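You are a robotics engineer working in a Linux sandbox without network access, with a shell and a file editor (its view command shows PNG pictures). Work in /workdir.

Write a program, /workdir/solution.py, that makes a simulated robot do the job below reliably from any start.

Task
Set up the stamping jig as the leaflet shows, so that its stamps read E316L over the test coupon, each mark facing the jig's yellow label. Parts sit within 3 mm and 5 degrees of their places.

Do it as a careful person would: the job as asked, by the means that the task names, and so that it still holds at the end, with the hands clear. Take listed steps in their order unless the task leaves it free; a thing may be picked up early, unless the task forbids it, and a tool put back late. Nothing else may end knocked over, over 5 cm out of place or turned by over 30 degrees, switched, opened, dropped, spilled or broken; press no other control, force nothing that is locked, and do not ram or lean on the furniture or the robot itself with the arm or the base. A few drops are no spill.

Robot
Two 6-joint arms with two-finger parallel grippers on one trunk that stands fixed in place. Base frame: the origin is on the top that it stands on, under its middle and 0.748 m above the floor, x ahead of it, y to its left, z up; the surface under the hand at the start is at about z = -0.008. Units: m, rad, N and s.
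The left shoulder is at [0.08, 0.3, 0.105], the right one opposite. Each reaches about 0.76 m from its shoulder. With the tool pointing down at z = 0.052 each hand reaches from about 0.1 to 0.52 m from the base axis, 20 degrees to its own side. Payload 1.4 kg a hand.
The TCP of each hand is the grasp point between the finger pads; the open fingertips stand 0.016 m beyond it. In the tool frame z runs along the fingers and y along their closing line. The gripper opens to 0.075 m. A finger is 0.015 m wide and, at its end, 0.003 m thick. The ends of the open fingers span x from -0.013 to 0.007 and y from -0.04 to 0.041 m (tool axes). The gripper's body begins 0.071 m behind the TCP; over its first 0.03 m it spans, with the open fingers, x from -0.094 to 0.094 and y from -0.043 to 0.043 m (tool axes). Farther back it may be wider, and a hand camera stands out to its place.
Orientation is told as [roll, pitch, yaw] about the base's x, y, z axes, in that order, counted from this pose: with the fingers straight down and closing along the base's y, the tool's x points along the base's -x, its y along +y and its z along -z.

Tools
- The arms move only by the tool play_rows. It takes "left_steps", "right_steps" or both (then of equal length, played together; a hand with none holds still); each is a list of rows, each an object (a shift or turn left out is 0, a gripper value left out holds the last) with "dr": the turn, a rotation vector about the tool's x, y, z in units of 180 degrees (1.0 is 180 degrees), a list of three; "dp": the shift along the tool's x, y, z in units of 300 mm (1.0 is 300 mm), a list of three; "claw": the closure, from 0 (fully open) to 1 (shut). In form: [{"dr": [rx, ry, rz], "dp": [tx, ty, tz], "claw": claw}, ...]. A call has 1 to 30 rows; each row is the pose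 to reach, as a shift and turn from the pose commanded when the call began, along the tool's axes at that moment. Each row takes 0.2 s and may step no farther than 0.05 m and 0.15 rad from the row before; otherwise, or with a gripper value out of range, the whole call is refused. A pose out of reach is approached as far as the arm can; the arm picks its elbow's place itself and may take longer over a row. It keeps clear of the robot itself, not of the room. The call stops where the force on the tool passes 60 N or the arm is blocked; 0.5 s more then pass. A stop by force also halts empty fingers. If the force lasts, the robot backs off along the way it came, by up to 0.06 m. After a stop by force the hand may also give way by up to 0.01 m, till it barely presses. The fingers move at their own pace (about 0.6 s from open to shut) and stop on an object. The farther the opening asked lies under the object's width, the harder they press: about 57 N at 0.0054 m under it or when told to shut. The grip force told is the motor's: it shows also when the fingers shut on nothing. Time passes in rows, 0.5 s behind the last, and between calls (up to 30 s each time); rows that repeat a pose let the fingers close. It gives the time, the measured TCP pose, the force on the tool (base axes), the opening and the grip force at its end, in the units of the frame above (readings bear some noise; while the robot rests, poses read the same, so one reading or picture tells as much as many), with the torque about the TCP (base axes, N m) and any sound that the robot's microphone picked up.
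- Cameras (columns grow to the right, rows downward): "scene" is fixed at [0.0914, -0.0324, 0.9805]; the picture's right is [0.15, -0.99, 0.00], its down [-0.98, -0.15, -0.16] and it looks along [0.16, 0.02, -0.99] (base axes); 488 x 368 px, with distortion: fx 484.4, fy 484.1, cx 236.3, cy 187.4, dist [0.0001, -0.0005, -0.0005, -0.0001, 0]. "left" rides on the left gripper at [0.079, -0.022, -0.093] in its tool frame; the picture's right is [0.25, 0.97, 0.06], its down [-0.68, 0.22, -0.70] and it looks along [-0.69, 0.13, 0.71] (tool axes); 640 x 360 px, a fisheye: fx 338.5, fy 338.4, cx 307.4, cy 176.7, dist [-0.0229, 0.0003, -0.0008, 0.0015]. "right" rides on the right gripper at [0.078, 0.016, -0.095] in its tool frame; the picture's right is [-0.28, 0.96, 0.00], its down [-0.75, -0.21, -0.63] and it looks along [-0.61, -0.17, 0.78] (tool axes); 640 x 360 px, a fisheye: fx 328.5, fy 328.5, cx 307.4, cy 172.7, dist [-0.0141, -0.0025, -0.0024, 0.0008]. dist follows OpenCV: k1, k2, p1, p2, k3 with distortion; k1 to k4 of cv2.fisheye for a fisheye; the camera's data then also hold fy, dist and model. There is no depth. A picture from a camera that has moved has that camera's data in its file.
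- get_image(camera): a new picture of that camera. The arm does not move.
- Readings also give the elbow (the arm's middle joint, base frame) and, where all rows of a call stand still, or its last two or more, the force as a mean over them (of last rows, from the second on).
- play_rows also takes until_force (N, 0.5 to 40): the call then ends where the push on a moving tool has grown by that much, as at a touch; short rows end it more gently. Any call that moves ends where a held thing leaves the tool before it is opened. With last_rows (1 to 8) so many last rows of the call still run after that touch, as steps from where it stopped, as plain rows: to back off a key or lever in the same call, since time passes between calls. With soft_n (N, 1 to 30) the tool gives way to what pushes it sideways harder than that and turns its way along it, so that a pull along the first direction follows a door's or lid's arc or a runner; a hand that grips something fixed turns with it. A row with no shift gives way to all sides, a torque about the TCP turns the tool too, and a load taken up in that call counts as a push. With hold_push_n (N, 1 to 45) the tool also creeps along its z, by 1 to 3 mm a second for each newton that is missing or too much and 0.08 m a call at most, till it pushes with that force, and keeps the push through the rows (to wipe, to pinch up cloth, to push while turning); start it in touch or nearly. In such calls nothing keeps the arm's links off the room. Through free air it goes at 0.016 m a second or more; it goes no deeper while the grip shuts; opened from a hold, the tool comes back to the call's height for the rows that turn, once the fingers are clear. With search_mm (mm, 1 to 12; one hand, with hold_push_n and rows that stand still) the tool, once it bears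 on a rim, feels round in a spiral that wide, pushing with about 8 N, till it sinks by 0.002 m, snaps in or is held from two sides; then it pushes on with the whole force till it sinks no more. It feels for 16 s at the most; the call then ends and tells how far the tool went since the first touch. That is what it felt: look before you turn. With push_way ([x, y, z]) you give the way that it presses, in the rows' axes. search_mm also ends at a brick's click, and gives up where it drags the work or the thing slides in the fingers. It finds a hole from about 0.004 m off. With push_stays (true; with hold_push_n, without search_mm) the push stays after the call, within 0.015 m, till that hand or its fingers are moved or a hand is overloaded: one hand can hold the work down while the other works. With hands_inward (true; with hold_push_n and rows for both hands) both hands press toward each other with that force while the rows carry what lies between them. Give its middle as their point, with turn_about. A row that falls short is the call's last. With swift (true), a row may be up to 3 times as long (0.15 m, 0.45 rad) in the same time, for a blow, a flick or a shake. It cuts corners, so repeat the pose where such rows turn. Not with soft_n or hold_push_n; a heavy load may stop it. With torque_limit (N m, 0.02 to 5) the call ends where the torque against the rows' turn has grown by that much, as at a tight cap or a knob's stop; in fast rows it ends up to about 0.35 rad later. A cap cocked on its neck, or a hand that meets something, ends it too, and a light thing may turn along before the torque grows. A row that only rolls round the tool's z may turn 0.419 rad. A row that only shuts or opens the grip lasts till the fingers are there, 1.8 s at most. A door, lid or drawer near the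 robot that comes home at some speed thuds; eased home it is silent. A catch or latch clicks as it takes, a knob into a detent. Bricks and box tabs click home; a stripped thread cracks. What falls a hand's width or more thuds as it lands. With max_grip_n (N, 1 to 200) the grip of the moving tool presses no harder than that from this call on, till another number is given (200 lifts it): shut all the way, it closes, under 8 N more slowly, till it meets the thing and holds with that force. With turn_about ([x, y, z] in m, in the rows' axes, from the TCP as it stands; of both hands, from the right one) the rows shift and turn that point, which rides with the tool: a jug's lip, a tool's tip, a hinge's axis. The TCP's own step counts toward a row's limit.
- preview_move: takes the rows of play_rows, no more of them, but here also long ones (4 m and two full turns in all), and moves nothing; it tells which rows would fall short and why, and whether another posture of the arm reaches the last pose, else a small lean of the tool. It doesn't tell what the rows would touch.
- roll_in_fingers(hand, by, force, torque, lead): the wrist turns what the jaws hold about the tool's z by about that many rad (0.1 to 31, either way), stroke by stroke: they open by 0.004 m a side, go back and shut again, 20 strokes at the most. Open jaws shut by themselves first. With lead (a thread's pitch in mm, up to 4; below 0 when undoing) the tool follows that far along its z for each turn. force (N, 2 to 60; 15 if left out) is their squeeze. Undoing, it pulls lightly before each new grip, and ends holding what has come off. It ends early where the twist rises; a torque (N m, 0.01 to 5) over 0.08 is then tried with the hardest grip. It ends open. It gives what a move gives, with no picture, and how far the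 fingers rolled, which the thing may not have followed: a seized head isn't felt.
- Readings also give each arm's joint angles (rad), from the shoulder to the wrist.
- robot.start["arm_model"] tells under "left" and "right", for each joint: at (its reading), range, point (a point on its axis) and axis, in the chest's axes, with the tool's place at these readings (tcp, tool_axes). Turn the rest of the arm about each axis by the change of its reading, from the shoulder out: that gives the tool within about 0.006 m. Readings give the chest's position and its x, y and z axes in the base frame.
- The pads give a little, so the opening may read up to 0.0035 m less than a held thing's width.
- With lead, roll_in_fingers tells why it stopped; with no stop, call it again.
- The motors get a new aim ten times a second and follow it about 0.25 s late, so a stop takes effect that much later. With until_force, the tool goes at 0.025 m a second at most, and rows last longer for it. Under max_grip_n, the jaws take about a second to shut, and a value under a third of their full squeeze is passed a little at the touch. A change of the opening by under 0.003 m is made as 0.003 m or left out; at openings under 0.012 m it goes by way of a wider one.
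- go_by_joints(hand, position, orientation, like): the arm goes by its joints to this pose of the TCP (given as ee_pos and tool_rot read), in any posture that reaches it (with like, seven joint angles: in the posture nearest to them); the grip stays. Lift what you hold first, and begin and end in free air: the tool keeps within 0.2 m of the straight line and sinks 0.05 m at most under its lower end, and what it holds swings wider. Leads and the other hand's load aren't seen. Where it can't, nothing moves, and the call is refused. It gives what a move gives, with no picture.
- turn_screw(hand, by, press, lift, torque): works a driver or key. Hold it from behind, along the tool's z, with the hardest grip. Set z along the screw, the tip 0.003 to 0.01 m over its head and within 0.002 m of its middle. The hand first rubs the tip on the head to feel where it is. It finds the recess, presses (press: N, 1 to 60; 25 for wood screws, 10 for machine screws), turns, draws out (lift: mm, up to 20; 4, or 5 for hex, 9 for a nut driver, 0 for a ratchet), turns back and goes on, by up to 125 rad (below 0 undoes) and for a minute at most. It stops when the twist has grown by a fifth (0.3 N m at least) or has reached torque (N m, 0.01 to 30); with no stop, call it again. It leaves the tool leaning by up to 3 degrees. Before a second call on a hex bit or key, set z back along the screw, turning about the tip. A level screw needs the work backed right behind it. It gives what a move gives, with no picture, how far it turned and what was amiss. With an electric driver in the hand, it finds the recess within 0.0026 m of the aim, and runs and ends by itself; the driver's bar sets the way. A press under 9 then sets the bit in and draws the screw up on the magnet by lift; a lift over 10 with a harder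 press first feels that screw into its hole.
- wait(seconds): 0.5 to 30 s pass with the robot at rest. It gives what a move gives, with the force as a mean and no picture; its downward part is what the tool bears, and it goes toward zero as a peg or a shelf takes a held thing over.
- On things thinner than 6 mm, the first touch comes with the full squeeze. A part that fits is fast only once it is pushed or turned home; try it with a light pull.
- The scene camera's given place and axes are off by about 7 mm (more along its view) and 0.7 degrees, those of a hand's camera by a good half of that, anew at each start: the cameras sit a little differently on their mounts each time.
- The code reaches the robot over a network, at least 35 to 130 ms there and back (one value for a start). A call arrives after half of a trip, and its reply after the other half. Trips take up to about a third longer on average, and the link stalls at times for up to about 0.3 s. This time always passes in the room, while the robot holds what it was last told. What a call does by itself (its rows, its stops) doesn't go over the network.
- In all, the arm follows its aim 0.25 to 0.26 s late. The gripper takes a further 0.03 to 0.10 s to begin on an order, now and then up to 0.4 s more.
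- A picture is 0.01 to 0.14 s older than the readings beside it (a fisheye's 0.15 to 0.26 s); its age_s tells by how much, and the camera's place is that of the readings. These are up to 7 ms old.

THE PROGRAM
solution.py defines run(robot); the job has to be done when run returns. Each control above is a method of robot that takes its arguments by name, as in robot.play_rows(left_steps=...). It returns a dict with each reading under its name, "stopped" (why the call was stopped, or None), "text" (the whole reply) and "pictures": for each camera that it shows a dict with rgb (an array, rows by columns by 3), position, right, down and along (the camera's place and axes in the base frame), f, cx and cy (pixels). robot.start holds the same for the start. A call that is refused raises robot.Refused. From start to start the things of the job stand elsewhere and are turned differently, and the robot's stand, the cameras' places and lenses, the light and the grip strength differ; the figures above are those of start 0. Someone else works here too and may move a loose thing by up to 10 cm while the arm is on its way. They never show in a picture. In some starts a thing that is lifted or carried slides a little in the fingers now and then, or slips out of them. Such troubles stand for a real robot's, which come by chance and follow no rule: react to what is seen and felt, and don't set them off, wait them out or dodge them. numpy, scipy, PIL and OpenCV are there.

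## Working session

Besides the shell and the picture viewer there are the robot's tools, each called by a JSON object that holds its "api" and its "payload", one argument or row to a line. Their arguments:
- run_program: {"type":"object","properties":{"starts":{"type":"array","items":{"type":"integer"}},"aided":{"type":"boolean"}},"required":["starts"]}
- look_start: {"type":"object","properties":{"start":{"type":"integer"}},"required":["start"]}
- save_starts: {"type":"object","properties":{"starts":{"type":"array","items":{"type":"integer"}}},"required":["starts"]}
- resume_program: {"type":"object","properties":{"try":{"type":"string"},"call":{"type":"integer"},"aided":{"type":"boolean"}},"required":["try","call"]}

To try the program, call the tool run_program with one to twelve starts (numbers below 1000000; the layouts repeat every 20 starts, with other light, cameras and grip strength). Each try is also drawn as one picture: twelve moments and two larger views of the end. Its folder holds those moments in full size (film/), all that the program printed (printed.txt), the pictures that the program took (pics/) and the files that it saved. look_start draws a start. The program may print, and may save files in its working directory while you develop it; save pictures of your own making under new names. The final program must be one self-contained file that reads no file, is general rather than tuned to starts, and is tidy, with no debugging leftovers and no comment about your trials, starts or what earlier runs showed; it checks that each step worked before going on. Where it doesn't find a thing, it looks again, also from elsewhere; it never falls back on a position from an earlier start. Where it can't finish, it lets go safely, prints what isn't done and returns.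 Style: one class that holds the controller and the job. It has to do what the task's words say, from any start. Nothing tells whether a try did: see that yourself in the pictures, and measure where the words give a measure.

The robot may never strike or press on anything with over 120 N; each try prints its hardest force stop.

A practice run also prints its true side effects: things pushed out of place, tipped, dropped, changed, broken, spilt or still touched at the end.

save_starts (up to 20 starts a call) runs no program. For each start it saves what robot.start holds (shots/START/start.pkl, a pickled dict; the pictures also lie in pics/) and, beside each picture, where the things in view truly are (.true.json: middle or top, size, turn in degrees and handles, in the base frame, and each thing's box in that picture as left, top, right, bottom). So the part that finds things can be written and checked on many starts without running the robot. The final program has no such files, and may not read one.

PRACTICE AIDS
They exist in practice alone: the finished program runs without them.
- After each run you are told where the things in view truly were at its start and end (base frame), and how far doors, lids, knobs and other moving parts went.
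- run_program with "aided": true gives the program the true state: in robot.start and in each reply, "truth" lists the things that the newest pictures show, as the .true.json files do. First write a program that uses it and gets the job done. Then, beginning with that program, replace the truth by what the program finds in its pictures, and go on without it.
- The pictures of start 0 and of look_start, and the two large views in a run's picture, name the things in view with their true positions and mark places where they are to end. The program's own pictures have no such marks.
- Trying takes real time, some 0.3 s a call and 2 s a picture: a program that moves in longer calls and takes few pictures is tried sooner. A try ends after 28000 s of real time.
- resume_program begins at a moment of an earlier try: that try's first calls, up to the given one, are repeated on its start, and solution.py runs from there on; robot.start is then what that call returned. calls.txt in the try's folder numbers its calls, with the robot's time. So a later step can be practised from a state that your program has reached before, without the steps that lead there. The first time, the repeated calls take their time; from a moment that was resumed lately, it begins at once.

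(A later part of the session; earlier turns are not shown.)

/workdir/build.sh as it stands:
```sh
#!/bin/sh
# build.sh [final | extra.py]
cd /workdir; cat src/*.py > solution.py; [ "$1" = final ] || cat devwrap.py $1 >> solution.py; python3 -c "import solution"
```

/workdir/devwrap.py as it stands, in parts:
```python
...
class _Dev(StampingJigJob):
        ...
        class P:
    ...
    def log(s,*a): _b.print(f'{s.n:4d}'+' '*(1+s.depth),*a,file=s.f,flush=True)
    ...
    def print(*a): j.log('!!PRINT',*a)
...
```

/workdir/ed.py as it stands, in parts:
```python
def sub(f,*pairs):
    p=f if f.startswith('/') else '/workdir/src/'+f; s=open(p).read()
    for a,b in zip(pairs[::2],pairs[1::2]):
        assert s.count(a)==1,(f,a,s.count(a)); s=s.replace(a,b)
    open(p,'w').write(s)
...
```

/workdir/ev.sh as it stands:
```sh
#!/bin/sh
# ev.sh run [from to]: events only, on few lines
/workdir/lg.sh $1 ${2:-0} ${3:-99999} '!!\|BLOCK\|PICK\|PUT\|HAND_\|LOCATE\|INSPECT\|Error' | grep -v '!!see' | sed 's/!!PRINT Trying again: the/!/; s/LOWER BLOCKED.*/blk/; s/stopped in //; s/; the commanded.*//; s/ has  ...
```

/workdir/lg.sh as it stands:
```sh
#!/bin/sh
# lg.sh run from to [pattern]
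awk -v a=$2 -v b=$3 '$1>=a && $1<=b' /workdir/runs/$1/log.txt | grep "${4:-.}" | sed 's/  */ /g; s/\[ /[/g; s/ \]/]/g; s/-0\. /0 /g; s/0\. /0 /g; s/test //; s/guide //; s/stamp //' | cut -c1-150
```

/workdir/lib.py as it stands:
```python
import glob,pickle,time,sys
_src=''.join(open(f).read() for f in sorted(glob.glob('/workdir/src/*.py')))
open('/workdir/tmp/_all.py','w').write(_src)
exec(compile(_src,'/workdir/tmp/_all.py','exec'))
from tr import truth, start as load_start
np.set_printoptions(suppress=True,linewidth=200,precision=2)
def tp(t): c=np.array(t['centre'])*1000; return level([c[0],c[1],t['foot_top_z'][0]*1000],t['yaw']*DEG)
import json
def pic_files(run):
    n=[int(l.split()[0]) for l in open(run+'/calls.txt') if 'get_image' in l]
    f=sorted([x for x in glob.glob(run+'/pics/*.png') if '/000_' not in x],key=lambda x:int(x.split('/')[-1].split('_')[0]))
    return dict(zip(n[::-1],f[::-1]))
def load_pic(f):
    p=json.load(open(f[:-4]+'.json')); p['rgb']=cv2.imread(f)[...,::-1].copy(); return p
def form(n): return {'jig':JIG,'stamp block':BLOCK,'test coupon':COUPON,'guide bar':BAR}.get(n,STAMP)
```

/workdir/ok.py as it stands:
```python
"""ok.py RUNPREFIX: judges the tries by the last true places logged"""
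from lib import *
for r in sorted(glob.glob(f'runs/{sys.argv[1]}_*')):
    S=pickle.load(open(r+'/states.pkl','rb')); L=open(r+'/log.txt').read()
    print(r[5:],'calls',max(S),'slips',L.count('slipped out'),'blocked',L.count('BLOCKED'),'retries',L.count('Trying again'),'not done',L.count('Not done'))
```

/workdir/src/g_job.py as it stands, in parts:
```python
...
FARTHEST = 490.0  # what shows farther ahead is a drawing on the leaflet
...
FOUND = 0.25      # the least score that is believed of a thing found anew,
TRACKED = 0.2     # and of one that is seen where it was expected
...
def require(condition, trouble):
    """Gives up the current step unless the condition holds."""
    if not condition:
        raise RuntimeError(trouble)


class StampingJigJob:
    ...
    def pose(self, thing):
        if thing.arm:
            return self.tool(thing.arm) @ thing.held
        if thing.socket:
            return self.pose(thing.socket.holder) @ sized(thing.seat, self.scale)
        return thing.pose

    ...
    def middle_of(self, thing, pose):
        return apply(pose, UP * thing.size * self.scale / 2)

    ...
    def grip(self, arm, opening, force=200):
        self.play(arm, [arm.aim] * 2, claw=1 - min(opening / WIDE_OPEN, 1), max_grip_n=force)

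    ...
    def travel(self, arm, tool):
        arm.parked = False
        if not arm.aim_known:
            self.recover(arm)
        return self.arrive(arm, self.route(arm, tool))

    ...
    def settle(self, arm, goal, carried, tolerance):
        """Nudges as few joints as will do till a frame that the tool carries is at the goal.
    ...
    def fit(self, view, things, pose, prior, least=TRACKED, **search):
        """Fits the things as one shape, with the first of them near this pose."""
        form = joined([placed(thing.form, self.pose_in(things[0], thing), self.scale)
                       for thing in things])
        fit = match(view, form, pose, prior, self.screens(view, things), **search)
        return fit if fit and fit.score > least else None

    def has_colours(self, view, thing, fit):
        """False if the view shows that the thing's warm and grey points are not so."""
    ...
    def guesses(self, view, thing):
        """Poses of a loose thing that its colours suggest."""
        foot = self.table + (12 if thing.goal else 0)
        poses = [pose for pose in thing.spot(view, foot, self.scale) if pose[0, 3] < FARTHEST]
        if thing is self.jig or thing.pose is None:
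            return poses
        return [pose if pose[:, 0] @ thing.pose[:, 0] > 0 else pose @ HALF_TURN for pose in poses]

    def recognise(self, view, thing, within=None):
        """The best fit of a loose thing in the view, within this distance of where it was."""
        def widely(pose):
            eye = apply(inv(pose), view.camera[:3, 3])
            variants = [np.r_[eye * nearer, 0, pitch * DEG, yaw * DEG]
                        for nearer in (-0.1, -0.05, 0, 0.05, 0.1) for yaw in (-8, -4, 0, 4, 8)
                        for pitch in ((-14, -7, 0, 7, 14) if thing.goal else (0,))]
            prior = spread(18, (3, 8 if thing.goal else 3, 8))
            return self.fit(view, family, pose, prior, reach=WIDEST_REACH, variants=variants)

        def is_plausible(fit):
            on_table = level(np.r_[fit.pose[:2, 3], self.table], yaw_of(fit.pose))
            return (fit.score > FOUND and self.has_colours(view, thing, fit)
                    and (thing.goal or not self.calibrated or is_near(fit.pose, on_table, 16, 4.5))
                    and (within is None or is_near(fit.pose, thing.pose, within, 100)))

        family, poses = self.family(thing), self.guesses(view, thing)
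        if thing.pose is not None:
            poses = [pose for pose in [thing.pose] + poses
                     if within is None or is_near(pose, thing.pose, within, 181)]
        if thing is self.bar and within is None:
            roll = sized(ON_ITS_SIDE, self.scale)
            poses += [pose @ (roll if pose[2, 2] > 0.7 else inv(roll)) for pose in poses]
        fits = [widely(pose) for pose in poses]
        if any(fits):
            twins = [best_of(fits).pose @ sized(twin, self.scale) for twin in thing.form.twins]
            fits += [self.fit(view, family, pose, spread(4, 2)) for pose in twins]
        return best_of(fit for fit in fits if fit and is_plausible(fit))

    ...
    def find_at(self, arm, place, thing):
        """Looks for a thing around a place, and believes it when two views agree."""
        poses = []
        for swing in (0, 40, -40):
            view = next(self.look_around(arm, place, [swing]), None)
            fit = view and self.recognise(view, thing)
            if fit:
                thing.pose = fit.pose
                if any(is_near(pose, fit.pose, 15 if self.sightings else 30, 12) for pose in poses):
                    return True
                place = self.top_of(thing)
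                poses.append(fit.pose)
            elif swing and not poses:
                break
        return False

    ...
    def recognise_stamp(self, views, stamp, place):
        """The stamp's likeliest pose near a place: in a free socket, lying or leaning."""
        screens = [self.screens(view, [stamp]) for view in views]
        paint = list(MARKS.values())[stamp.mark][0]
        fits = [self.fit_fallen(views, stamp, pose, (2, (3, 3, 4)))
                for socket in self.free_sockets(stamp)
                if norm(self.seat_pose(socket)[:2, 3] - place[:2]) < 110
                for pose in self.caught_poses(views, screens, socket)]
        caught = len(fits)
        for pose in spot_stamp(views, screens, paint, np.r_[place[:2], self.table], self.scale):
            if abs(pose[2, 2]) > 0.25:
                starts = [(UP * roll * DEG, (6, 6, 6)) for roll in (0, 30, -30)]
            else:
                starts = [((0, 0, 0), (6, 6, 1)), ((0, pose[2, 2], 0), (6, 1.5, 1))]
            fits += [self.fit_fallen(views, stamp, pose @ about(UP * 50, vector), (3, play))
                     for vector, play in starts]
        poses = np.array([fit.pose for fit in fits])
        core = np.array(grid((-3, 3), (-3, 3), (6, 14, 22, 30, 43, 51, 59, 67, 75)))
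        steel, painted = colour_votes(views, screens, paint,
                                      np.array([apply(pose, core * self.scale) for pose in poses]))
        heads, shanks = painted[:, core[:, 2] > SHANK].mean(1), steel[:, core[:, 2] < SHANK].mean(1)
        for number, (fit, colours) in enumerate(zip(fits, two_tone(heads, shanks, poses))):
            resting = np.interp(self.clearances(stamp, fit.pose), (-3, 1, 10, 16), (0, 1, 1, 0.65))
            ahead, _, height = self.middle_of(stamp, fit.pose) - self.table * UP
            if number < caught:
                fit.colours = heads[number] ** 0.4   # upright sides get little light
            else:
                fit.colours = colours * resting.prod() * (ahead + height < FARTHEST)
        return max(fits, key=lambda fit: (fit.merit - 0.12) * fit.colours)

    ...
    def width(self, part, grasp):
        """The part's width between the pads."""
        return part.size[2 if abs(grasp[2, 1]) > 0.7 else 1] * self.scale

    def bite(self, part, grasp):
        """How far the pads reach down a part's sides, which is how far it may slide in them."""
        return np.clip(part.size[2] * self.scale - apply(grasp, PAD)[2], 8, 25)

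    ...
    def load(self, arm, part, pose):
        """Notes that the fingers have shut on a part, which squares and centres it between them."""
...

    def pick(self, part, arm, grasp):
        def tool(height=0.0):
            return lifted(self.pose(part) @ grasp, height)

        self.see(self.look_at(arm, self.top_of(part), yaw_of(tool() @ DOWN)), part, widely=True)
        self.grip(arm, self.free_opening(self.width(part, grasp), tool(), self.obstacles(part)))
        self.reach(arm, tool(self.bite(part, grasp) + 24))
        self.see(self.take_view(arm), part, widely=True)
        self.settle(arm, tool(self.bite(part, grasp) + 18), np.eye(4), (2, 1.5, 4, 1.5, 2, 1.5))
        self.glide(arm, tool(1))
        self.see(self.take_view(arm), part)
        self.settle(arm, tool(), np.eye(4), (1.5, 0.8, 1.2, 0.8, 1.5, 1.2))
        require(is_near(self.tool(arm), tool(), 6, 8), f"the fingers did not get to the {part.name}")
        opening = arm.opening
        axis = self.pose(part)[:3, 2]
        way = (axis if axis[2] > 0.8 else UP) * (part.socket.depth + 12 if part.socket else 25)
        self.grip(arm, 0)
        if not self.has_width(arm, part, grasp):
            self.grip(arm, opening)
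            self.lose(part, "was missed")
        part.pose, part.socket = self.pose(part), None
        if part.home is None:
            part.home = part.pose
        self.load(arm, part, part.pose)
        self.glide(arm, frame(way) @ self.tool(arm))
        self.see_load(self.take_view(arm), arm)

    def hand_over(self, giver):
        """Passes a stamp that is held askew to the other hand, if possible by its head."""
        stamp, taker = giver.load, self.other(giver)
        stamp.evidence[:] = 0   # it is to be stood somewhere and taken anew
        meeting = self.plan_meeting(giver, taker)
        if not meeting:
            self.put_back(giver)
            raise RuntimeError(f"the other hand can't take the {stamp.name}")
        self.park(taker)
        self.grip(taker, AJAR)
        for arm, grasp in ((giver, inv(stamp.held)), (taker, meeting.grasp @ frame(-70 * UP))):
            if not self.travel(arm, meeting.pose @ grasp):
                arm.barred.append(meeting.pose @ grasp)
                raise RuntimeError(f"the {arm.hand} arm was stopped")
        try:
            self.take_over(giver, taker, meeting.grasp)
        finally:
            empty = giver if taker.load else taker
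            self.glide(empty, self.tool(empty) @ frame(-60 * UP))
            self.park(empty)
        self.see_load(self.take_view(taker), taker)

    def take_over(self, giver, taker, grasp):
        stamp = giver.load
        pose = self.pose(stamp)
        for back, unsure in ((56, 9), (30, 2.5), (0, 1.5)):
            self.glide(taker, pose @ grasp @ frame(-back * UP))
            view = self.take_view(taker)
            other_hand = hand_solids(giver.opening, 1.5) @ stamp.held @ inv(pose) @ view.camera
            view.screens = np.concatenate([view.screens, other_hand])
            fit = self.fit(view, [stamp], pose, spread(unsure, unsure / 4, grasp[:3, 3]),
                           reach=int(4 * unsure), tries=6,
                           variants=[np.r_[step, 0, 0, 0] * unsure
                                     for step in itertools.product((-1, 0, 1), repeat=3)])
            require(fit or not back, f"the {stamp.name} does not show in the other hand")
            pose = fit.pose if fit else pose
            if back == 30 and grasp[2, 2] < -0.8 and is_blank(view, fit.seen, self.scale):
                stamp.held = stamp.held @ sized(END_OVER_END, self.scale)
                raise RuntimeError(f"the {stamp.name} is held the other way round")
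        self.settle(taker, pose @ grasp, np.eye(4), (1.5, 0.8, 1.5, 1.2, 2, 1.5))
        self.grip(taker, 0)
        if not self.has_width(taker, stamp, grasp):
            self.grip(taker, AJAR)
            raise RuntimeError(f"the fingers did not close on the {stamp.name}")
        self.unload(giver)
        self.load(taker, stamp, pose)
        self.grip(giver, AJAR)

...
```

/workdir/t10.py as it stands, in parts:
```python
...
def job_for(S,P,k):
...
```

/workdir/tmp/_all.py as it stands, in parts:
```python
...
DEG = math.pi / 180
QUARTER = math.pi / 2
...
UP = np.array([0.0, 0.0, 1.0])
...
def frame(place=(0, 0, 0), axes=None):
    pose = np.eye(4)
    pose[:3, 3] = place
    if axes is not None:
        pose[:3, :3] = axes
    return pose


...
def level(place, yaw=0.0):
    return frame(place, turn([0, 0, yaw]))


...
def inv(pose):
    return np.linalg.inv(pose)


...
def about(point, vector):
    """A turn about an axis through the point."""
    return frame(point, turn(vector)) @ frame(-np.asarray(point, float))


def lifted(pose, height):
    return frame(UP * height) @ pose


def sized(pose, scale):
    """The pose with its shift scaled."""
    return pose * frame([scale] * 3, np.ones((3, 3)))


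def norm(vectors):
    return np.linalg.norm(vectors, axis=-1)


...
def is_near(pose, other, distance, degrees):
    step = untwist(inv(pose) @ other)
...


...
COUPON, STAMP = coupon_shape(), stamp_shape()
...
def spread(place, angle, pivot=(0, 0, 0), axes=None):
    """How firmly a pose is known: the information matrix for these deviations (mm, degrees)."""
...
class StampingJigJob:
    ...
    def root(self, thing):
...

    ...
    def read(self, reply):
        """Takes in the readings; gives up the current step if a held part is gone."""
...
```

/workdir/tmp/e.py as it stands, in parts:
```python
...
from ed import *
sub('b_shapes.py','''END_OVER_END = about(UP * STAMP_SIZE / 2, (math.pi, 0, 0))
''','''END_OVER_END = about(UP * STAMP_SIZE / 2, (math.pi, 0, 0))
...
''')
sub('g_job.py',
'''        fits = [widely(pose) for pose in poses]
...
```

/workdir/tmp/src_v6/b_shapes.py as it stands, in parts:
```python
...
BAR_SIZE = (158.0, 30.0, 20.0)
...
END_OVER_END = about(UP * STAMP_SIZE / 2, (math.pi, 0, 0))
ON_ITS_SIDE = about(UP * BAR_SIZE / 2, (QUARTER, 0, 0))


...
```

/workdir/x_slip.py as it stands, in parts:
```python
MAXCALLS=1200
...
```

```bash
cd /workdir; python3 - <<'E'
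from ed import *
# caught candidates must not lie inside a neighbour
sub('g_job.py','''                fit.colours = heads[number] ** 0.4   # upright sides get little light
''','''                fit.colours = heads[number] ** 0.4 * (resting[1] > 0.6)   # its sides are in shade
''')
# coupon or bar on its side
sub('b_shapes.py','''ON_ITS_SIDE = about(UP * BAR_SIZE / 2, (QUARTER, 0, 0))
''','')
sub('g_job.py','''        if thing is self.bar and within is None:
            roll = sized(ON_ITS_SIDE, self.scale)
''','''        if thing.home is not None and within is None:   # it may have fallen on its side
            roll = about(UP * thing.size * self.scale / 2, (QUARTER, 0, 0))
''')
# hand-over
sub('g_job.py','''        for arm, grasp in ((giver, inv(stamp.held)), (taker, meeting.grasp @ frame(-70 * UP))):
            if not self.travel(arm, meeting.pose @ grasp):
                arm.barred.append(meeting.pose @ grasp)
                raise RuntimeError(f"the {arm.hand} arm was stopped")
        try:
            self.take_over(giver, taker, meeting.grasp)
        finally:
''','''        taker.barred.append(meeting.pose @ meeting.grasp)   # unless it works
        self.reach(giver, meeting.pose @ inv(stamp.held))
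        self.reach(taker, meeting.pose @ meeting.grasp @ frame(-70 * UP))
        try:
            self.take_over(giver, taker, meeting.grasp)
            taker.barred.pop()
        finally:
''','''spread(unsure, unsure / 4, grasp[:3, 3]),
                           reach=int(4 * unsure), tries=6,''','''spread(unsure, unsure / 4, grasp[:3, 3]),
                           least=0.14 if back else TRACKED, reach=int(4 * unsure), tries=6,''')
# blocked pick
sub('g_job.py','''    def pick(self, part, arm, grasp):
''','''    def straddle(self, arm, part, grasp):
        """Brings the fingers down beside a part; closer beside it if they land on something."""
        tool = self.pose(part) @ grasp
        for _ in range(2):
            with contextlib.suppress(RuntimeError):
                self.settle(arm, tool, np.eye(4), (1.5, 0.8, 1.2, 0.8, 1.5, 1.2))
            short = np.clip((self.tool(arm) - tool)[2, 3], 0, self.bite(part, grasp))
            require(arm.aim_known and is_near(self.tool(arm), lifted(tool, short), 5, 8),
                    f"the fingers did not get to the {part.name}")
            if short < 3:
                break
            self.grip(arm, self.width(part, grasp) + 1)

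    def pick(self, part, arm, grasp):
''','''        self.settle(arm, tool(), np.eye(4), (1.5, 0.8, 1.2, 0.8, 1.5, 1.2))
        require(is_near(self.tool(arm), tool(), 6, 8), f"the fingers did not get to the {part.name}")
        opening = arm.opening
''','''        opening = arm.opening
        self.straddle(arm, part, grasp)
''')
E
./build.sh; cat > t25.py <<'E'
from t10 import *
from multiprocessing import Pool
def one(a):
    run,n=a; S=pickle.load(open(run+'/states.pkl','rb')); P=pic_files(run)
    j,(v,),_=job_for([S[n]],[P[n]],'E'); j.calibrated=True; j.coupon.home=np.eye(4); t=S[n]['truth']['test coupon']; c=np.array(t['centre'])*1000
    G=[int(norm(j.middle_of(j.coupon,g)-c)) for g in j.guesses(v,j.coupon)]
    f=j.recognise(v,j.coupon)
    return f"{n}: g{min(G,default=-1)} "+(f"{f.score:.2f} e{norm(j.middle_of(j.coupon,f.pose)-c):.0f} {'side' if abs(f.pose[2,2])<.7 else 'flat'}" if f else '-')
if __name__=='__main__':
  for run in sys.argv[1:]:
    run='runs/'+run; A=[(run,int(l.split()[0])) for l in open(run+'/log.txt') if 'recognise test coupon' in l][:14]
    print(run,*Pool(2).map(one,A),sep=' | ')
E
python3 t25.py 023_start34 023_start8 023_start25; ./lg.sh 023_start34 90 112 recognise | cut -c1-120; ./lg.sh 023_start30 186 330 "plan bar (\|rescue (" | head
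```

```text
runs/023_start34 | 71: g11 0.74 e6 flat | 74: g8 0.66 e5 flat | 96: g20 0.54 e21 side | 99: g254 0.38 e262 side | 102: g201 - | 105: g261 - | 111: g222 - | 114: g230 - | 118: g20 0.54 e34 flat | 121: g24 0.57 e34 side | 124: g18 0.57 e34 side | 127: g213 - | 130: g224 0.32 e229 side | 134: g145 0.35 e151 flat
runs/023_start8 | 109: g13 0.64 e11 flat | 112: g15 0.63 e8 flat | 136: g9 0.64 e9 flat | 139: g22 0.62 e8 flat
runs/023_start25 | 68: g8 0.67 e9 flat | 72: g9 0.66 e9 flat | 99: g8 0.61 e4 flat | 102: g7 0.58 e7 flat | 176: g5 0.65 e8 flat | 179: g5 0.60 e8 flat | 182: g3 0.64 e8 flat | 185: g6 0.61 e8 flat | 188: g5 0.62 e7 flat | 191: g6 0.58 e8 flat | 194: g5 0.62 e7 flat | 197: g6 0.64 e9 flat | 200: g5 0.63 e8 flat | 203: g5 0.60 e8 flat
 96 recognise coupon [0.16, 0.16, 0.37, 0.11, 0.13] None
 99 recognise coupon [0.18, 0.12, 0.17, 0.11] None
 102 recognise coupon [0.19, 0.11, 0.19, 0.09] None
 105 recognise coupon [0.24, 0.22] None
 111 recognise coupon [None, 0.11, 0.1, 0.11, 0.14] None
 217 rescue ('left', 5.3, array([0 , -0.3, -0.9, 18.8]))
 251 rescue ('left', 5.3, array([0 , -0.3, -0.9, 18.8]))
 291 rescue ('left', 5.9, array([0.2, 0 , -1. , 19.2]))
 308 rescue ('left', 5.4, array([0 , -0.3, -0.9, 18.8]))
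 328 rescue ('left', 6.6, array([0.2, 0.3, -0.9, 18.7]))
```

```bash
cd /workdir; python3 - <<'E'
from ed import *
sub('g_job.py','''        if thing.home is not None and within is None:   # it may have fallen on its side
''','''        if thing is self.bar and within is None:   # it may have fallen on its side
''','''            return (fit.score > FOUND and self.has_colours(view, thing, fit)
''','''            return (fit.score > FOUND and fit.pose[0, 3] < FARTHEST
                    and self.has_colours(view, thing, fit)
''','''15 if self.sightings else 30, 12)''','''15 if self.sightings else 50, 12)''')
E
./lg.sh 023_start8 49 100 | cut -c1-140; grep -h "recognise guide bar" runs/02[01]_start6/log.txt | head -4 | sed 's/.*\] \[/[/'; ./build.sh x_slip.py
```

```text
 49 recognise jig [0.5, 0.2, 0.27, 0.16, 0.39] [339.4 -37.9 -41.4 3.5 4.6 178.4]
 52 recognise jig [0.43, 0.23, 0.16, 0.35] [353.2 -52. -38.9 3.4 4.6 178.5]
 58 recognise jig [0.4, 0.4, 0.33] [337.9 -55.2 -32.4 1.1 1.2 177.8]
 61 recognise jig [0.42, 0.42, 0.26, 0.09, 0.32] [338.9 -33.2 -5.5 0.1 0 177.3]
 64 recognise jig [0.4, 0.4, 0.18, 0.17, 0.31] [341.5 -36. -8.6 0.2 1.1 176.7]
 67 recognise jig [0.4, 0.4, 0.26, 0.32] [339. -35.7 -7.8 0.4 1. 176.7]
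 67 calib -8.8 0.933 [0 0 -1.3 1.4 0.9 -2.1]
 73 recognise jig [0.44, 0.44, 0.25, 0.14, 0.38] [339.1 -49.2 -18.3 4. 3.5 178.4]
 76 recognise jig [0.42, 0.42, 0.23, 0.32] [348.1 -31.3 -9.6 -0.1 1.4 177.2]
 79 recognise jig [0.48, 0.48, 0.38] [349.6 -28.2 -10.8 -0.5 1.1 177.8]
 79 calib -9.1 0.932 [0.8 -0.4 -1.6 -1.8 -0.2 1.8]
 79 LOCATE block
 85 recognise block [0.5, 0.4, 0.36, 0.22, 0.34, 0.4, 0.23, 0.27] [288.1 -216.6 -8.7 -0.4 -0.1 76.2]
 88 recognise block [0.47, 0.47, 0.42, 0.35, 0.26, 0.4, 0.35, 0.26, 0.26] [287.4 -217. -8.7 -0.6 0.2 76.]
 91 recognise block [0.5, 0.51, 0.5, 0.37, 0.35, 0.37, 0.43, 0.24, 0.26] [286.6 -217.4 -9.2 -0.3 0.2 76.2]
 94 recognise block [0.48, 0.48, 0.2, 0.36, 0.19, 0.33, 0.36, 0.25, 0.31] [288. -216.8 -8.8 -0.3 0 76.1]
 97 recognise block [0.41, 0.42, 0.43, 0.41, 0.42, 0.3, 0.19, 0.22] [287. -216.2 -9.4 -0.5 0.3 76.2]
 97 calib -8.7 0.93 [0.5 -0.3 -1.7 -1.8 -0.6 1.5]
 97 LOCATE bar
[454.7 329.2  16.5   0.3  -0.5  42.7]
[453.3 327.8  17.4   1.3   0.3  42.4]
[451.6 328.8  17.   -0.6  -0.8  52.1]
[451.  329.3  16.5   1.2  -0.2  52. ]
```

```bash
cd /workdir; python3 - <<'E'
import glob,pickle,numpy as np,solution
for f in sorted(glob.glob('runs/0*/states.pkl')):
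    try: S=pickle.load(open(f,'rb'))
    except Exception as e: continue
    L=open(f.replace('states.pkl','log.txt')).read().split('\n')
    first={k:next((int(l.split()[0]) for l in L if 'PUT '+k in l),9999)-3 for k in('test coupon','guide bar')}
    last={}; out=[]
    for n in sorted(S):
        for k,t in S[n]['truth'].items():
            if k in('test coupon','guide bar','stamping jig base','stamp block','guide board','turntable base') and n<first.get(k,9999):
                c=np.array(t['centre'])*1000
                if k in last and np.linalg.norm(c-last[k])>12: out.append((n,k[-6:],(c-last[k]).round().astype(int).tolist()))
                last[k]=c
    if out: print(f[5:-11],out[:5])
E
```

```text
014_start5 [(102, ' block', [6, 22, 0])]
022_start25 [(242, ' board', [-2, 32, 0])]
023_start21 [(184, ' board', [6, 15, 0])]
```

```bash
cd /workdir; python3 - <<'E'
import glob,pickle,numpy as np,solution,json
n=0
for f in sorted(glob.glob('runs/0*/states.pkl')):
    try: S=pickle.load(open(f,'rb'))
    except Exception as e: continue
    s=int(f.split('start')[1].split('/')[0])
    T={}
    for g in glob.glob(f'shots/{s}/**/*.true.json',recursive=True):
        t=json.load(open(g)); t=t if isinstance(t,list) else t.get('things',t)
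        T.update({x['name']:np.array(x['centre'])*1000 for x in t if 'centre' in x})
    L=open(f.replace('states.pkl','log.txt')).read().split('\n')
    first=next((int(l.split()[0]) for l in L if 'PUT ' in l),9999)-3
    m=max([k for k in S if k<first],default=None)
    if m is None: continue
    n+=1
    out=[(k,(np.array(t['centre'])*1000-T[k]).round().tolist()) for k,t in S[m]['truth'].items() if k in T and np.linalg.norm(np.array(t['centre'])*1000-T[k])>5]
    if out: print(f[5:-11],out)
print(n)
E
```

```text
012_start0 [('green stamp', [-68.0, -1.0, -36.0]), ('white stamp', [-17.0, 127.0, -36.0]), ('blue stamp', [-116.0, 172.0, -36.0]), ('yellow stamp', [-49.0, 76.0, -9.0]), ('red stamp', [-56.0, 36.0, -7.0])]
012_start12 [('green stamp', [-196.0, 79.0, -39.0]), ('white stamp', [-75.0, -4.0, -39.0]), ('blue stamp', [-110.0, 54.0, -39.0]), ('yellow stamp', [-102.0, 77.0, -39.0]), ('red stamp', [-89.0, 119.0, -15.0])]
012_start2 [('green stamp', [-66.0, 64.0, -8.0]), ('white stamp', [-83.0, 44.0, -38.0]), ('blue stamp', [-157.0, 149.0, -38.0]), ('yellow stamp', [-142.0, 143.0, -38.0]), ('red stamp', [-55.0, 55.0, -38.0])]
012_start5 [('green stamp', [-52.0, -42.0, -40.0]), ('white stamp', [-166.0, 217.0, -40.0]), ('blue stamp', [-167.0, 76.0, -40.0]), ('yellow stamp', [-70.0, 86.0, -40.0]), ('red stamp', [-92.0, 43.0, -40.0])]
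013_start2 [('blue stamp', [-35.0, 170.0, 138.0])]
013_start5 [('white stamp', [-80.0, 176.0, 133.0])]
014_start5 [('green stamp', [-2.0, 17.0, 0.0]), ('white stamp', [15.0, 32.0, 0.0]), ('blue stamp', [3.0, 29.0, 0.0]), ('yellow stamp', [12.0, 21.0, 0.0]), ('red stamp', [18.0, 21.0, 0.0]), ('pink stamp', [9.0, 31.0, 0.0]), ('stamp block', [7.0, 25.0, 0.0]), ('purple stamp', [4.0, 19.0, 0.0]), ('orange stamp', [-4.0, 27.0, 0.0]), ('leaflet', [6.0, 1.0, 0.0])]
015_start5 [('white stamp', [-32.0, 221.0, 171.0])]
51
```

```bash
cd /workdir; cat > x_move.py <<'E'
MAXCALLS=1200
_rng=None
def _shift(j,thing,p):
    global _rng
    if _rng is None: _rng=np.random.default_rng(int(j.jig.pose[0,3]*100))
    if _rng.random()<p and thing.pose is not None and thing.form is not STAMP:
        a=_rng.uniform(0,6.28); d=_rng.uniform(12,100); y=_rng.uniform(-25,25)*(_rng.random()<.6)
        thing.pose=frame((d*math.cos(a),d*math.sin(a),0))@thing.pose@level((0,0,0),y*DEG); j.log('!!MOVED',thing.name,round(d),round(y))
_p,_q,_s=_Dev.pick,_Dev.put,_Dev.survey
def _pick(s,part,*a): _shift(s,s.root(part),.25 if part.form is STAMP else .45); return _p(s,part,*a)
def _put(s,part,socket,*a): _shift(s,s.root(socket.holder),.3); return _q(s,part,socket,*a)
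def _survey(s,arm,thing,*a): _shift(s,thing,.2); return _s(s,arm,thing,*a)
_Dev.pick,_Dev.put,_Dev.survey=_pick,_put,_survey
E
./build.sh x_move.py
```

```text
(no output)
```

{"api": "run_program", "payload": {
  "starts": [26,28,29,31,33,35],
  "aided": true
}}

```text
start 26: the program ran to its end; ended at 1514 s after 643 calls; force stops 0; side effects: none; picture: runs/024_start26/film.png
truly, at the start (base frame, m): stamping jig base middle [0.279, 0.168, 0.028], turned -131.0 degrees; test coupon middle [0.416, 0.361, 0.023], turned -134.0 degrees; guide bar middle [0.452, 0.319, 0.028], turned 42.0 degrees; green stamp middle [0.235, 0.018, 0.039], turned -125.0 degrees; white stamp middle [0.18, -0.046, 0.039], turned 50.0 degrees; blue stamp middle [0.153, -0.078, 0.039], turned -44.0 degrees; yellow stamp middle [0.257, -0.056, 0.039], turned 50.0 degrees; red stamp middle [0.203, -0.121, 0.039], turned 50.0 degrees; guide board middle [0.445, 0.333, 0.008], turned -134.0 degrees; pink stamp middle [0.23, -0.088, 0.039], turned -130.0 degrees; orange stamp middle [0.285, -0.024, 0.039], turned -130.0 degrees; stamp block middle [0.219, -0.051, 0.012], turned -130.0 degrees; leaflet middle [0.558, -0.003, 0.13], turned -126.0 degrees; purple stamp middle [0.208, -0.014, 0.039], turned -130.0 degrees; turntable base middle [0.72, 0.441, 0.041], turned -87.0 degrees; blanket middle [0.632, 0.653, 0.019], its own corners [[0.558, 0.69, 0.001], [0.619, 0.585, -0.001], [0.663, 0.53, -0.001], [0.722, 0.705, -0.001]], 18% lying open
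truly, at the end (base frame, m): stamping jig base middle [0.279, 0.168, 0.028], turned -131.0 degrees; test coupon middle [0.279, 0.167, 0.029], turned -131.0 degrees; guide bar middle [0.279, 0.168, 0.043], turned 49.0 degrees; green stamp middle [0.267, 0.154, 0.071], turned -132.0 degrees; white stamp middle [0.254, 0.14, 0.071], turned -131.0 degrees; blue stamp middle [0.292, 0.182, 0.071], turned -131.0 degrees; yellow stamp middle [0.279, 0.168, 0.071], turned -131.0 degrees; red stamp middle [0.304, 0.196, 0.071], turned -132.0 degrees; guide board middle [0.445, 0.333, 0.008], turned -134.0 degrees; pink stamp middle [0.23, -0.088, 0.039], turned -130.0 degrees; stamp block middle [0.219, -0.051, 0.012], turned -130.0 degrees; orange stamp middle [0.285, -0.024, 0.039], turned -130.0 degrees; purple stamp middle [0.208, -0.014, 0.039], turned -130.0 degrees

start 28: the program ran to its end; ended at 1088 s after 549 calls; force stops 0; side effects: none; picture: runs/024_start28/film.png
truly, at the start (base frame, m): stamping jig base middle [0.342, -0.034, 0.021], turned 177.0 degrees; test coupon middle [0.302, 0.157, 0.016], turned 82.0 degrees; guide bar middle [0.389, 0.155, 0.021], turned -103.0 degrees; green stamp middle [0.24, -0.233, 0.031], turned 75.0 degrees; white stamp middle [0.229, -0.273, 0.031], turned 75.0 degrees; blue stamp middle [0.262, -0.152, 0.031], turned 75.0 degrees; yellow stamp middle [0.313, -0.209, 0.031], turned 75.0 degrees; red stamp middle [0.292, -0.29, 0.031], turned 75.0 degrees; pink stamp middle [0.302, -0.249, 0.031], turned -105.0 degrees; turntable base middle [0.505, 0.314, 0.036], turned -98.0 degrees; orange stamp middle [0.324, -0.169, 0.031], turned -105.0 degrees; stamp block middle [0.277, -0.221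, 0.005], turned -105.0 degrees; guide board middle [0.34, 0.152, 0.001], turned -98.0 degrees; purple stamp middle [0.251, -0.193, 0.031], turned -105.0 degrees; leaflet middle [0.567, -0.15, 0.123], turned -105.0 degrees; blanket middle [0.445, 0.556, 0.012], its own corners [[0.364, 0.568, -0.006], [0.455, 0.488, -0.008], [0.514, 0.449, -0.008], [0.514, 0.634, -0.008]], 18% lying open
truly, at the end (base frame, m): stamping jig base middle [0.342, -0.034, 0.021], turned 177.0 degrees; test coupon middle [0.342, -0.034, 0.021], turned 176.0 degrees; guide bar middle [0.342, -0.034, 0.036], turned -3.0 degrees; green stamp middle [0.323, -0.033, 0.063], turned 177.0 degrees; white stamp middle [0.305, -0.032, 0.063], turned 176.0 degrees; blue stamp middle [0.36, -0.036, 0.063], turned 177.0 degrees; yellow stamp middle [0.341, -0.034, 0.063], turned 177.0 degrees; red stamp middle [0.378, -0.037, 0.063], turned 177.0 degrees; pink stamp middle [0.302, -0.249, 0.031], turned -105.0 degrees; stamp block middle [0.277, -0.221, 0.005], turned -105.0 degrees; purple stamp middle [0.251, -0.193, 0.031], turned -105.0 degrees; orange stamp middle [0.324, -0.169, 0.031], turned -105.0 degrees; blanket middle [0.445, 0.556, 0.012], its own corners [[0.364, 0.568, -0.006], [0.455, 0.488, -0.008], [0.514, 0.449, -0.008], [0.514, 0.634, -0.008]], 18% lying open; guide board middle [0.34, 0.152, 0.001], turned -98.0 degrees; turntable base middle [0.505, 0.314, 0.036], turned -98.0 degrees; leaflet middle [0.567, -0.15, 0.123], turned -105.0 degrees

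start 29: the program ran to its end; ended at 1340 s after 628 calls; force stops 0; side effects: none; picture: runs/024_start29/film.png
truly, at the start (base frame, m): stamping jig base middle [0.295, 0.017, 0.025], turned 169.0 degrees; test coupon middle [0.212, 0.181, 0.019], turned 80.0 degrees; guide bar middle [0.279, 0.155, 0.023], turned 83.0 degrees; green stamp middle [0.335, -0.157, 0.036], turned 83.0 degrees; white stamp middle [0.274, -0.106, 0.036], turned -100.0 degrees; blue stamp middle [0.257, -0.234, 0.036], turned 83.0 degrees; yellow stamp middle [0.263, -0.191, 0.036], turned 79.0 degrees; red stamp middle [0.324, -0.243, 0.036], turned -11.0 degrees; pink stamp middle [0.329, -0.2, 0.036], turned -97.0 degrees; stamp block middle [0.299, -0.174, 0.009], turned -97.0 degrees; orange stamp middle [0.34, -0.114, 0.036], turned -97.0 degrees; purple stamp middle [0.268, -0.149, 0.036], turned -97.0 degrees; turntable base middle [0.491, 0.458, 0.039], turned -61.0 degrees; guide board middle [0.251, 0.174, 0.004], turned -100.0 degrees; leaflet middle [0.566, 0.048, 0.127], turned -84.0 degrees; blanket middle [0.282, 0.638, 0.016], its own corners [[0.2, 0.63, -0.003], [0.307, 0.573, -0.005], [0.373, 0.549, -0.005], [0.332, 0.729, -0.005]], 18% lying open
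truly, at the end (base frame, m): stamping jig base middle [0.295, 0.017, 0.025], turned 169.0 degrees; test coupon middle [0.295, 0.018, 0.026], turned 169.0 degrees; guide bar middle [0.295, 0.017, 0.041], turned 169.0 degrees; green stamp middle [0.277, 0.021, 0.069], turned 168.0 degrees; white stamp middle [0.258, 0.025, 0.069], turned 170.0 degrees; blue stamp middle [0.314, 0.013, 0.069], turned 169.0 degrees; yellow stamp middle [0.295, 0.018, 0.069], turned 169.0 degrees; red stamp middle [0.333, 0.01, 0.069], turned 170.0 degrees; pink stamp middle [0.329, -0.2, 0.036], turned -97.0 degrees; guide board middle [0.251, 0.174, 0.004], turned -100.0 degrees; stamp block middle [0.299, -0.174, 0.009], turned -97.0 degrees; purple stamp middle [0.268, -0.149, 0.036], turned -97.0 degrees; blanket middle [0.282, 0.638, 0.016], its own corners [[0.2, 0.63, -0.003], [0.307, 0.573, -0.005], [0.373, 0.549, -0.005], [0.332, 0.729, -0.005]], 18% lying open; turntable base middle [0.491, 0.458, 0.039], turned -61.0 degrees; orange stamp middle [0.34, -0.114, 0.036], turned -97.0 degrees

start 31: the program ran to its end; ended at 1227 s after 573 calls; force stops 0; side effects: none; picture: runs/024_start31/film.png
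truly, at the start (base frame, m): stamping jig base middle [0.292, 0.074, 0.024], turned -21.0 degrees; test coupon middle [0.229, 0.262, 0.016], turned -84.0 degrees; guide bar middle [0.292, 0.268, 0.021], turned 105.0 degrees; green stamp middle [0.346, -0.245, 0.036], turned 94.0 degrees; white stamp middle [0.34, -0.155, 0.036], turned -81.0 degrees; blue stamp middle [0.276, -0.25, 0.036], turned 94.0 degrees; yellow stamp middle [0.273, -0.205, 0.036], turned 94.0 degrees; red stamp middle [0.267, -0.115, 0.036], turned 6.0 degrees; pink stamp middle [0.343, -0.2, 0.036], turned -86.0 degrees; guide board middle [0.271, 0.261, 0.001], turned -91.0 degrees; stamp block middle [0.307, -0.18, 0.007], turned -86.0 degrees; purple stamp middle [0.27, -0.16, 0.036], turned -86.0 degrees; turntable base middle [0.424, 0.466, 0.035], turned -93.0 degrees; orange stamp middle [0.337, -0.11, 0.036], turned -86.0 degrees; leaflet middle [0.57, -0.024, 0.124], turned -74.0 degrees; blanket middle [0.279, 0.668, 0.013], its own corners [[0.197, 0.657, -0.005], [0.306, 0.605, -0.008], [0.374, 0.584, -0.008], [0.324, 0.762, -0.008]], 18% lying open
truly, at the end (base frame, m): stamping jig base middle [0.292, 0.074, 0.024], turned -21.0 degrees; test coupon middle [0.292, 0.073, 0.025], turned -21.0 degrees; guide bar middle [0.292, 0.074, 0.041], turned 159.0 degrees; green stamp middle [0.311, 0.067, 0.07], turned -20.0 degrees; white stamp middle [0.329, 0.06, 0.07], turned -21.0 degrees; blue stamp middle [0.273, 0.081, 0.07], turned -22.0 degrees; yellow stamp middle [0.292, 0.074, 0.07], turned -20.0 degrees; red stamp middle [0.255, 0.088, 0.07], turned -22.0 degrees; guide board middle [0.271, 0.261, 0.001], turned -91.0 degrees; turntable base middle [0.424, 0.466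, 0.035], turned -93.0 degrees; pink stamp middle [0.343, -0.2, 0.036], turned -86.0 degrees; purple stamp middle [0.27, -0.16, 0.036], turned -86.0 degrees; stamp block middle [0.307, -0.18, 0.007], turned -86.0 degrees; blanket middle [0.279, 0.668, 0.013], its own corners [[0.197, 0.657, -0.005], [0.306, 0.605, -0.008], [0.374, 0.584, -0.008], [0.324, 0.762, -0.008]], 18% lying open; orange stamp middle [0.337, -0.11, 0.036], turned -86.0 degrees

start 33: the program crashed; ended at 2408 s after 1200 calls; force stops 0; side effects: st red is still touched; picture: runs/024_start33/film.png
truly, at the start (base frame, m): stamping jig base middle [0.292, 0.054, 0.034], turned 25.0 degrees; test coupon middle [0.239, 0.249, 0.026], turned -80.0 degrees; guide bar middle [0.295, 0.264, 0.032], turned 107.0 degrees; green stamp middle [0.281, -0.232, 0.046], turned 91.0 degrees; white stamp middle [0.353, -0.135, 0.046], turned 86.0 degrees; blue stamp middle [0.355, -0.231, 0.046], turned 91.0 degrees; yellow stamp middle [0.28, -0.184, 0.046], turned 91.0 degrees; red stamp middle [0.278, -0.089, 0.046], turned 91.0 degrees; pink stamp middle [0.354, -0.183, 0.046], turned -89.0 degrees; guide board middle [0.276, 0.256, 0.01], turned -80.0 degrees; turntable base middle [0.432, 0.429, 0.043], turned -56.0 degrees; stamp block middle [0.316, -0.16, 0.016], turned -89.0 degrees; purple stamp middle [0.279, -0.137, 0.046], turned -89.0 degrees; orange stamp middle [0.352, -0.088, 0.046], turned -89.0 degrees; leaflet middle [0.59, 0.111, 0.132], turned -90.0 degrees; blanket middle [0.301, 0.657, 0.021], its own corners [[0.219, 0.649, 0.003], [0.326, 0.592, 0.001], [0.392, 0.568, 0.001], [0.351, 0.748, 0.001]], 18% lying open
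truly, at the end (base frame, m): stamping jig base middle [0.292, 0.054, 0.034], turned 25.0 degrees; guide bar middle [0.292, 0.054, 0.052], turned 25.0 degrees; green stamp middle [0.311, 0.063, 0.082], turned 26.0 degrees; white stamp middle [0.33, 0.072, 0.082], turned 25.0 degrees; blue stamp middle [0.273, 0.045, 0.082], turned 24.0 degrees; yellow stamp middle [0.292, 0.054, 0.082], turned 25.0 degrees; red stamp middle [0.25, 0.035, 0.115], turned 25.0 degrees; orange stamp middle [0.352, -0.088, 0.046], turned -89.0 degrees; purple stamp middle [0.279, -0.137, 0.046], turned -89.0 degrees; stamp block middle [0.316, -0.16, 0.016], turned -89.0 degrees; guide board middle [0.276, 0.256, 0.01], turned -80.0 degrees; pink stamp middle [0.353, -0.183, 0.046], turned -89.0 degrees; leaflet middle [0.59, 0.111, 0.132], turned -90.0 degrees; turntable base middle [0.432, 0.429, 0.043], turned -56.0 degrees
call cap

start 35: the program ran to its end; ended at 927 s after 465 calls; force stops 0; side effects: none; picture: runs/024_start35/film.png
truly, at the start (base frame, m): stamping jig base middle [0.251, 0.091, 0.025], turned 142.0 degrees; test coupon middle [0.24, 0.296, 0.018], turned 92.0 degrees; guide bar middle [0.32, 0.277, 0.023], turned 92.0 degrees; green stamp middle [0.304, -0.133, 0.036], turned 110.0 degrees; white stamp middle [0.355, -0.074, 0.036], turned 107.0 degrees; blue stamp middle [0.279, -0.052, 0.036], turned 107.0 degrees; yellow stamp middle [0.379, -0.155, 0.036], turned -69.0 degrees; red stamp middle [0.316, -0.174, 0.036], turned 102.0 degrees; leaflet middle [0.545, 0.208, 0.127], turned -77.0 degrees; guide board middle [0.271, 0.296, 0.004], turned -91.0 degrees; pink stamp middle [0.367, -0.115, 0.036], turned -73.0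 degrees; stamp block middle [0.329, -0.104, 0.008], turned -73.0 degrees; turntable base middle [0.409, 0.508, 0.043], turned -86.0 degrees; purple stamp middle [0.292, -0.093, 0.036], turned -73.0 degrees; orange stamp middle [0.342, -0.034, 0.036], turned -73.0 degrees
truly, at the end (base frame, m): stamping jig base middle [0.251, 0.091, 0.025], turned 142.0 degrees; test coupon middle [0.251, 0.091, 0.025], turned 142.0 degrees; guide bar middle [0.252, 0.091, 0.04], turned 142.0 degrees; green stamp middle [0.237, 0.102, 0.068], turned 142.0 degrees; white stamp middle [0.222, 0.114, 0.068], turned 142.0 degrees; blue stamp middle [0.266, 0.079, 0.068], turned 143.0 degrees; yellow stamp middle [0.252, 0.09, 0.068], turned 142.0 degrees; red stamp middle [0.281, 0.068, 0.068], turned 142.0 degrees; guide board middle [0.271, 0.296, 0.004], turned -91.0 degrees; turntable base middle [0.409, 0.508, 0.043], turned -86.0 degrees; blanket middle [0.157, 0.684, 0.016], its own corners [[0.078, 0.661, -0.003], [0.194, 0.626, -0.005], [0.264, 0.616, -0.005], [0.188, 0.784, -0.005]], 18% lying open; purple stamp middle [0.291, -0.093, 0.036], turned -73.0 degrees; pink stamp middle [0.367, -0.115, 0.036], turned -73.0 degrees; stamp block middle [0.329, -0.104, 0.008], turned -73.0 degrees; leaflet middle [0.545, 0.208, 0.127], turned -77.0 degrees; orange stamp middle [0.342, -0.034, 0.036], turned -73.0 degrees
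```

```bash
cd /workdir; ./ev.sh 024_start33 150 1200 2200; ./ev.sh 024_start26 0 1200 1500; ./ev.sh 024_start29 0 1200 1500; python3 ok.py 024
```

```text
 152 blk| 158 blk| 164 blk| 177 blk| 190 PICK bar| 206 PUT bar pins| 235 !!MOVED block 27 4| 235 PICK L| 239 ! block is not where it was.| 239 LOCATE block| 246 !!MOVED block 92 0| 246 PICK L| 249 ! block is not where it was.| 249 LOCATE block| 256 !!MOVED block 59 -11| 256 PICK L| 259 ! block is not where it was.| 259 LOCATE block| 266 PICK L| 280 PUT L hole 0| 296 PICK 6| 312 PUT 6 hole 3| 329 !!MOVED jig 100 0| 329 PICK L| 333 ! jig is not where it was.| 333 LOCATE jig| 340 PICK L| 355 !!MOVED jig 13 0| 355 PUT L hole 4| 382 PICK 1| 399 !!MOVED block 16 0| 399 PUT 1 slot 2| 422 !!MOVED block 75 0| 422 PICK 1| 427 ! block is not where it was.| 427 LOCATE block| 437 !!MOVED block 14 -5| 437 PICK 1| 451 !!MOVED block 93 0| 451 PUT 1 slot 2| 455 ! block is not where it was.| 455 LOCATE block| 462 !!MOVED block 47 -2| 462 PUT 1 slot 4| 465 ! block is not where it was.| 465 LOCATE block| 472 PUT 1 slot 5| 492 PICK 1| 506 PUT 1 slot 5| 528 PICK 1| 542 PUT 1 slot 5| 568 PICK 1| 582 PUT 1 slot 5| 602 !!MOVED block 14 -21| 602 PICK 1| 605 ! block is not where it was.| 605 LOCATE block| 612 PICK 1| 626 PUT 1 slot 5| 648 blk| 661 PICK 1| 676 PUT 1 slot 5| 698 PICK 1| 714 PUT 1 slot 5| 734 PICK 1| 749 PUT 1 slot 5| 773 !!MOVED block 63 -24| 773 PICK 1| 776 ! block is not where it was.| 776 LOCATE block| 783 !!MOVED block 61 0| 783 PICK 1| 786 ! block is not where it was.| 786 LOCATE block| 793 PICK 1| 808 PUT 1 hole 2| 829 PICK 3| 845 !!MOVED jig 60 10| 845 PUT 3 hole 0| 849 ! jig is not where it was.| 849 LOCATE jig| 856 PUT 3 hole 0| 876 !!MOVED jig 98 17| 876 PICK 3| 880 ! jig is not where it was.| 880 LOCATE jig| 913 PICK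 3| 929 !!MOVED jig 15 2| 929 PUT 3 hole 1| 932 ! jig is not where it was.| 932 LOCATE jig| 940 !!MOVED jig 34 0| 940 PUT 3 hole 1| 944 ! jig is not where it was.| 944 LOCATE jig| 952 PUT 3 hole 0| 970 !!MOVED jig 67 -21| 970 PICK 3| 973 ! jig is not where it was.| 973 LOCATE jig|1020 !!MOVED jig 38 0|1020 PICK 3|1024 ! jig is not where it was.|1024 LOCATE jig|1031 PICK 3|1045 PUT 3 hole 1|1064 !!MOVED block 67 14|1064 PICK E|1067 ! block is not where it was.|1067 LOCATE block|1103 PICK E|1121 !!MOVED jig 62 0|1121 PUT E hole 0|1125 ! jig is not where

 6 LOCATE jig| 38 LOCATE block| 57 LOCATE bar| 66 LOCATE coupon| 73 !!MOVED coupon 78 -12| 73 PICK coupon| 76 ! coupon is not where it was.| 76 LOCATE coupon| 83 !!MOVED coupon 34 -17| 83 PICK coupon| 86 ! coupon is not where it was.| 86 LOCATE coupon| 93 PICK coupon| 107 PUT coupon pocket| 119 blk| 134 PICK bar| 150 PUT bar pins| 185 PICK E| 202 PUT E hole 0| 225 !!MOVED block 69 0| 225 PICK 6| 229 ! block is not where it was.| 229 LOCATE block| 241 PICK 6| 256 PUT 6 hole 3| 280 PICK L| 294 PUT L hole 4| 316 !!MOVED block 35 0| 316 PICK 1| 320 ! block is not where it was.| 320 LOCATE block| 332 !!MOVED block 88 -25| 332 PICK 1| 336 ! block is not where it was.| 336 LOCATE block| 348 PICK 1| 366 PUT 1 hole 2| 385 !!MOVED block 86 -1| 385 PICK 3| 406 ! 3 was missed.| 406 LOCATE 3| 539 ! 3 was not found.| 539 LOCATE jig| 545 LOCATE block| 555 LOCATE 3| 582 INSPECT| 595 PICK 3| 610 PUT 3 hole 1| 632 INSPECT|

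 6 LOCATE jig| 14 !!MOVED jig 66 0| 38 LOCATE block| 56 LOCATE bar| 65 LOCATE coupon| 76 PICK coupon| 91 PUT coupon pocket| 106 blk| 116 blk| 128 blk| 142 PICK bar| 160 !!MOVED jig 89 0| 160 PUT bar pins| 164 ! jig is not where it was.| 164 LOCATE jig| 184 PUT bar pins| 205 PICK 6| 220 !!MOVED jig 85 0| 220 PUT 6 hole 3| 224 ! jig is not where it was.| 224 LOCATE jig| 267 PUT 6 hole 3| 291 !!MOVED block 73 -16| 291 PICK L| 295 ! block is not where it was.| 295 LOCATE block| 304 PICK 1| 318 PUT 1 hole 2| 344 !!MOVED block 80 0| 344 PICK 3| 349 ! block is not where it was.| 349 LOCATE block| 365 !!MOVED block 35 24| 365 PICK 3| 368 ! block is not where it was.| 368 LOCATE block| 375 PICK 3| 389 !!MOVED block 64 -12| 389 PUT 3 slot 5| 393 ! block is not where it was.| 393 LOCATE block| 400 PUT 3 slot 2| 422 PICK 3| 436 PUT 3 hole 1| 459 !!MOVED block 14 -15| 459 PICK L| 463 ! block is not where it was.| 463 LOCATE block| 492 PICK E| 508 PUT E hole 0| 528 PICK L| 542 PUT L slot 0| 565 !!MOVED block 76 0| 565 PICK L| 569 ! block is not where it was.| 569 LOCATE block| 577 PICK L| 591 PUT L hole 4| 613 INSPECT|

024_start26 calls 641 slips 0 blocked 1 retries 7 not done 0
024_start28 calls 547 slips 0 blocked 1 retries 7 not done 0
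024_start29 calls 626 slips 0 blocked 3 retries 8 not done 0
024_start31 calls 571 slips 0 blocked 0 retries 5 not done 0
024_start33 calls 1198 slips 0 blocked 13 retries 19 not done 0
024_start35 calls 463 slips 1 blocked 1 retries 3 not done 0
```

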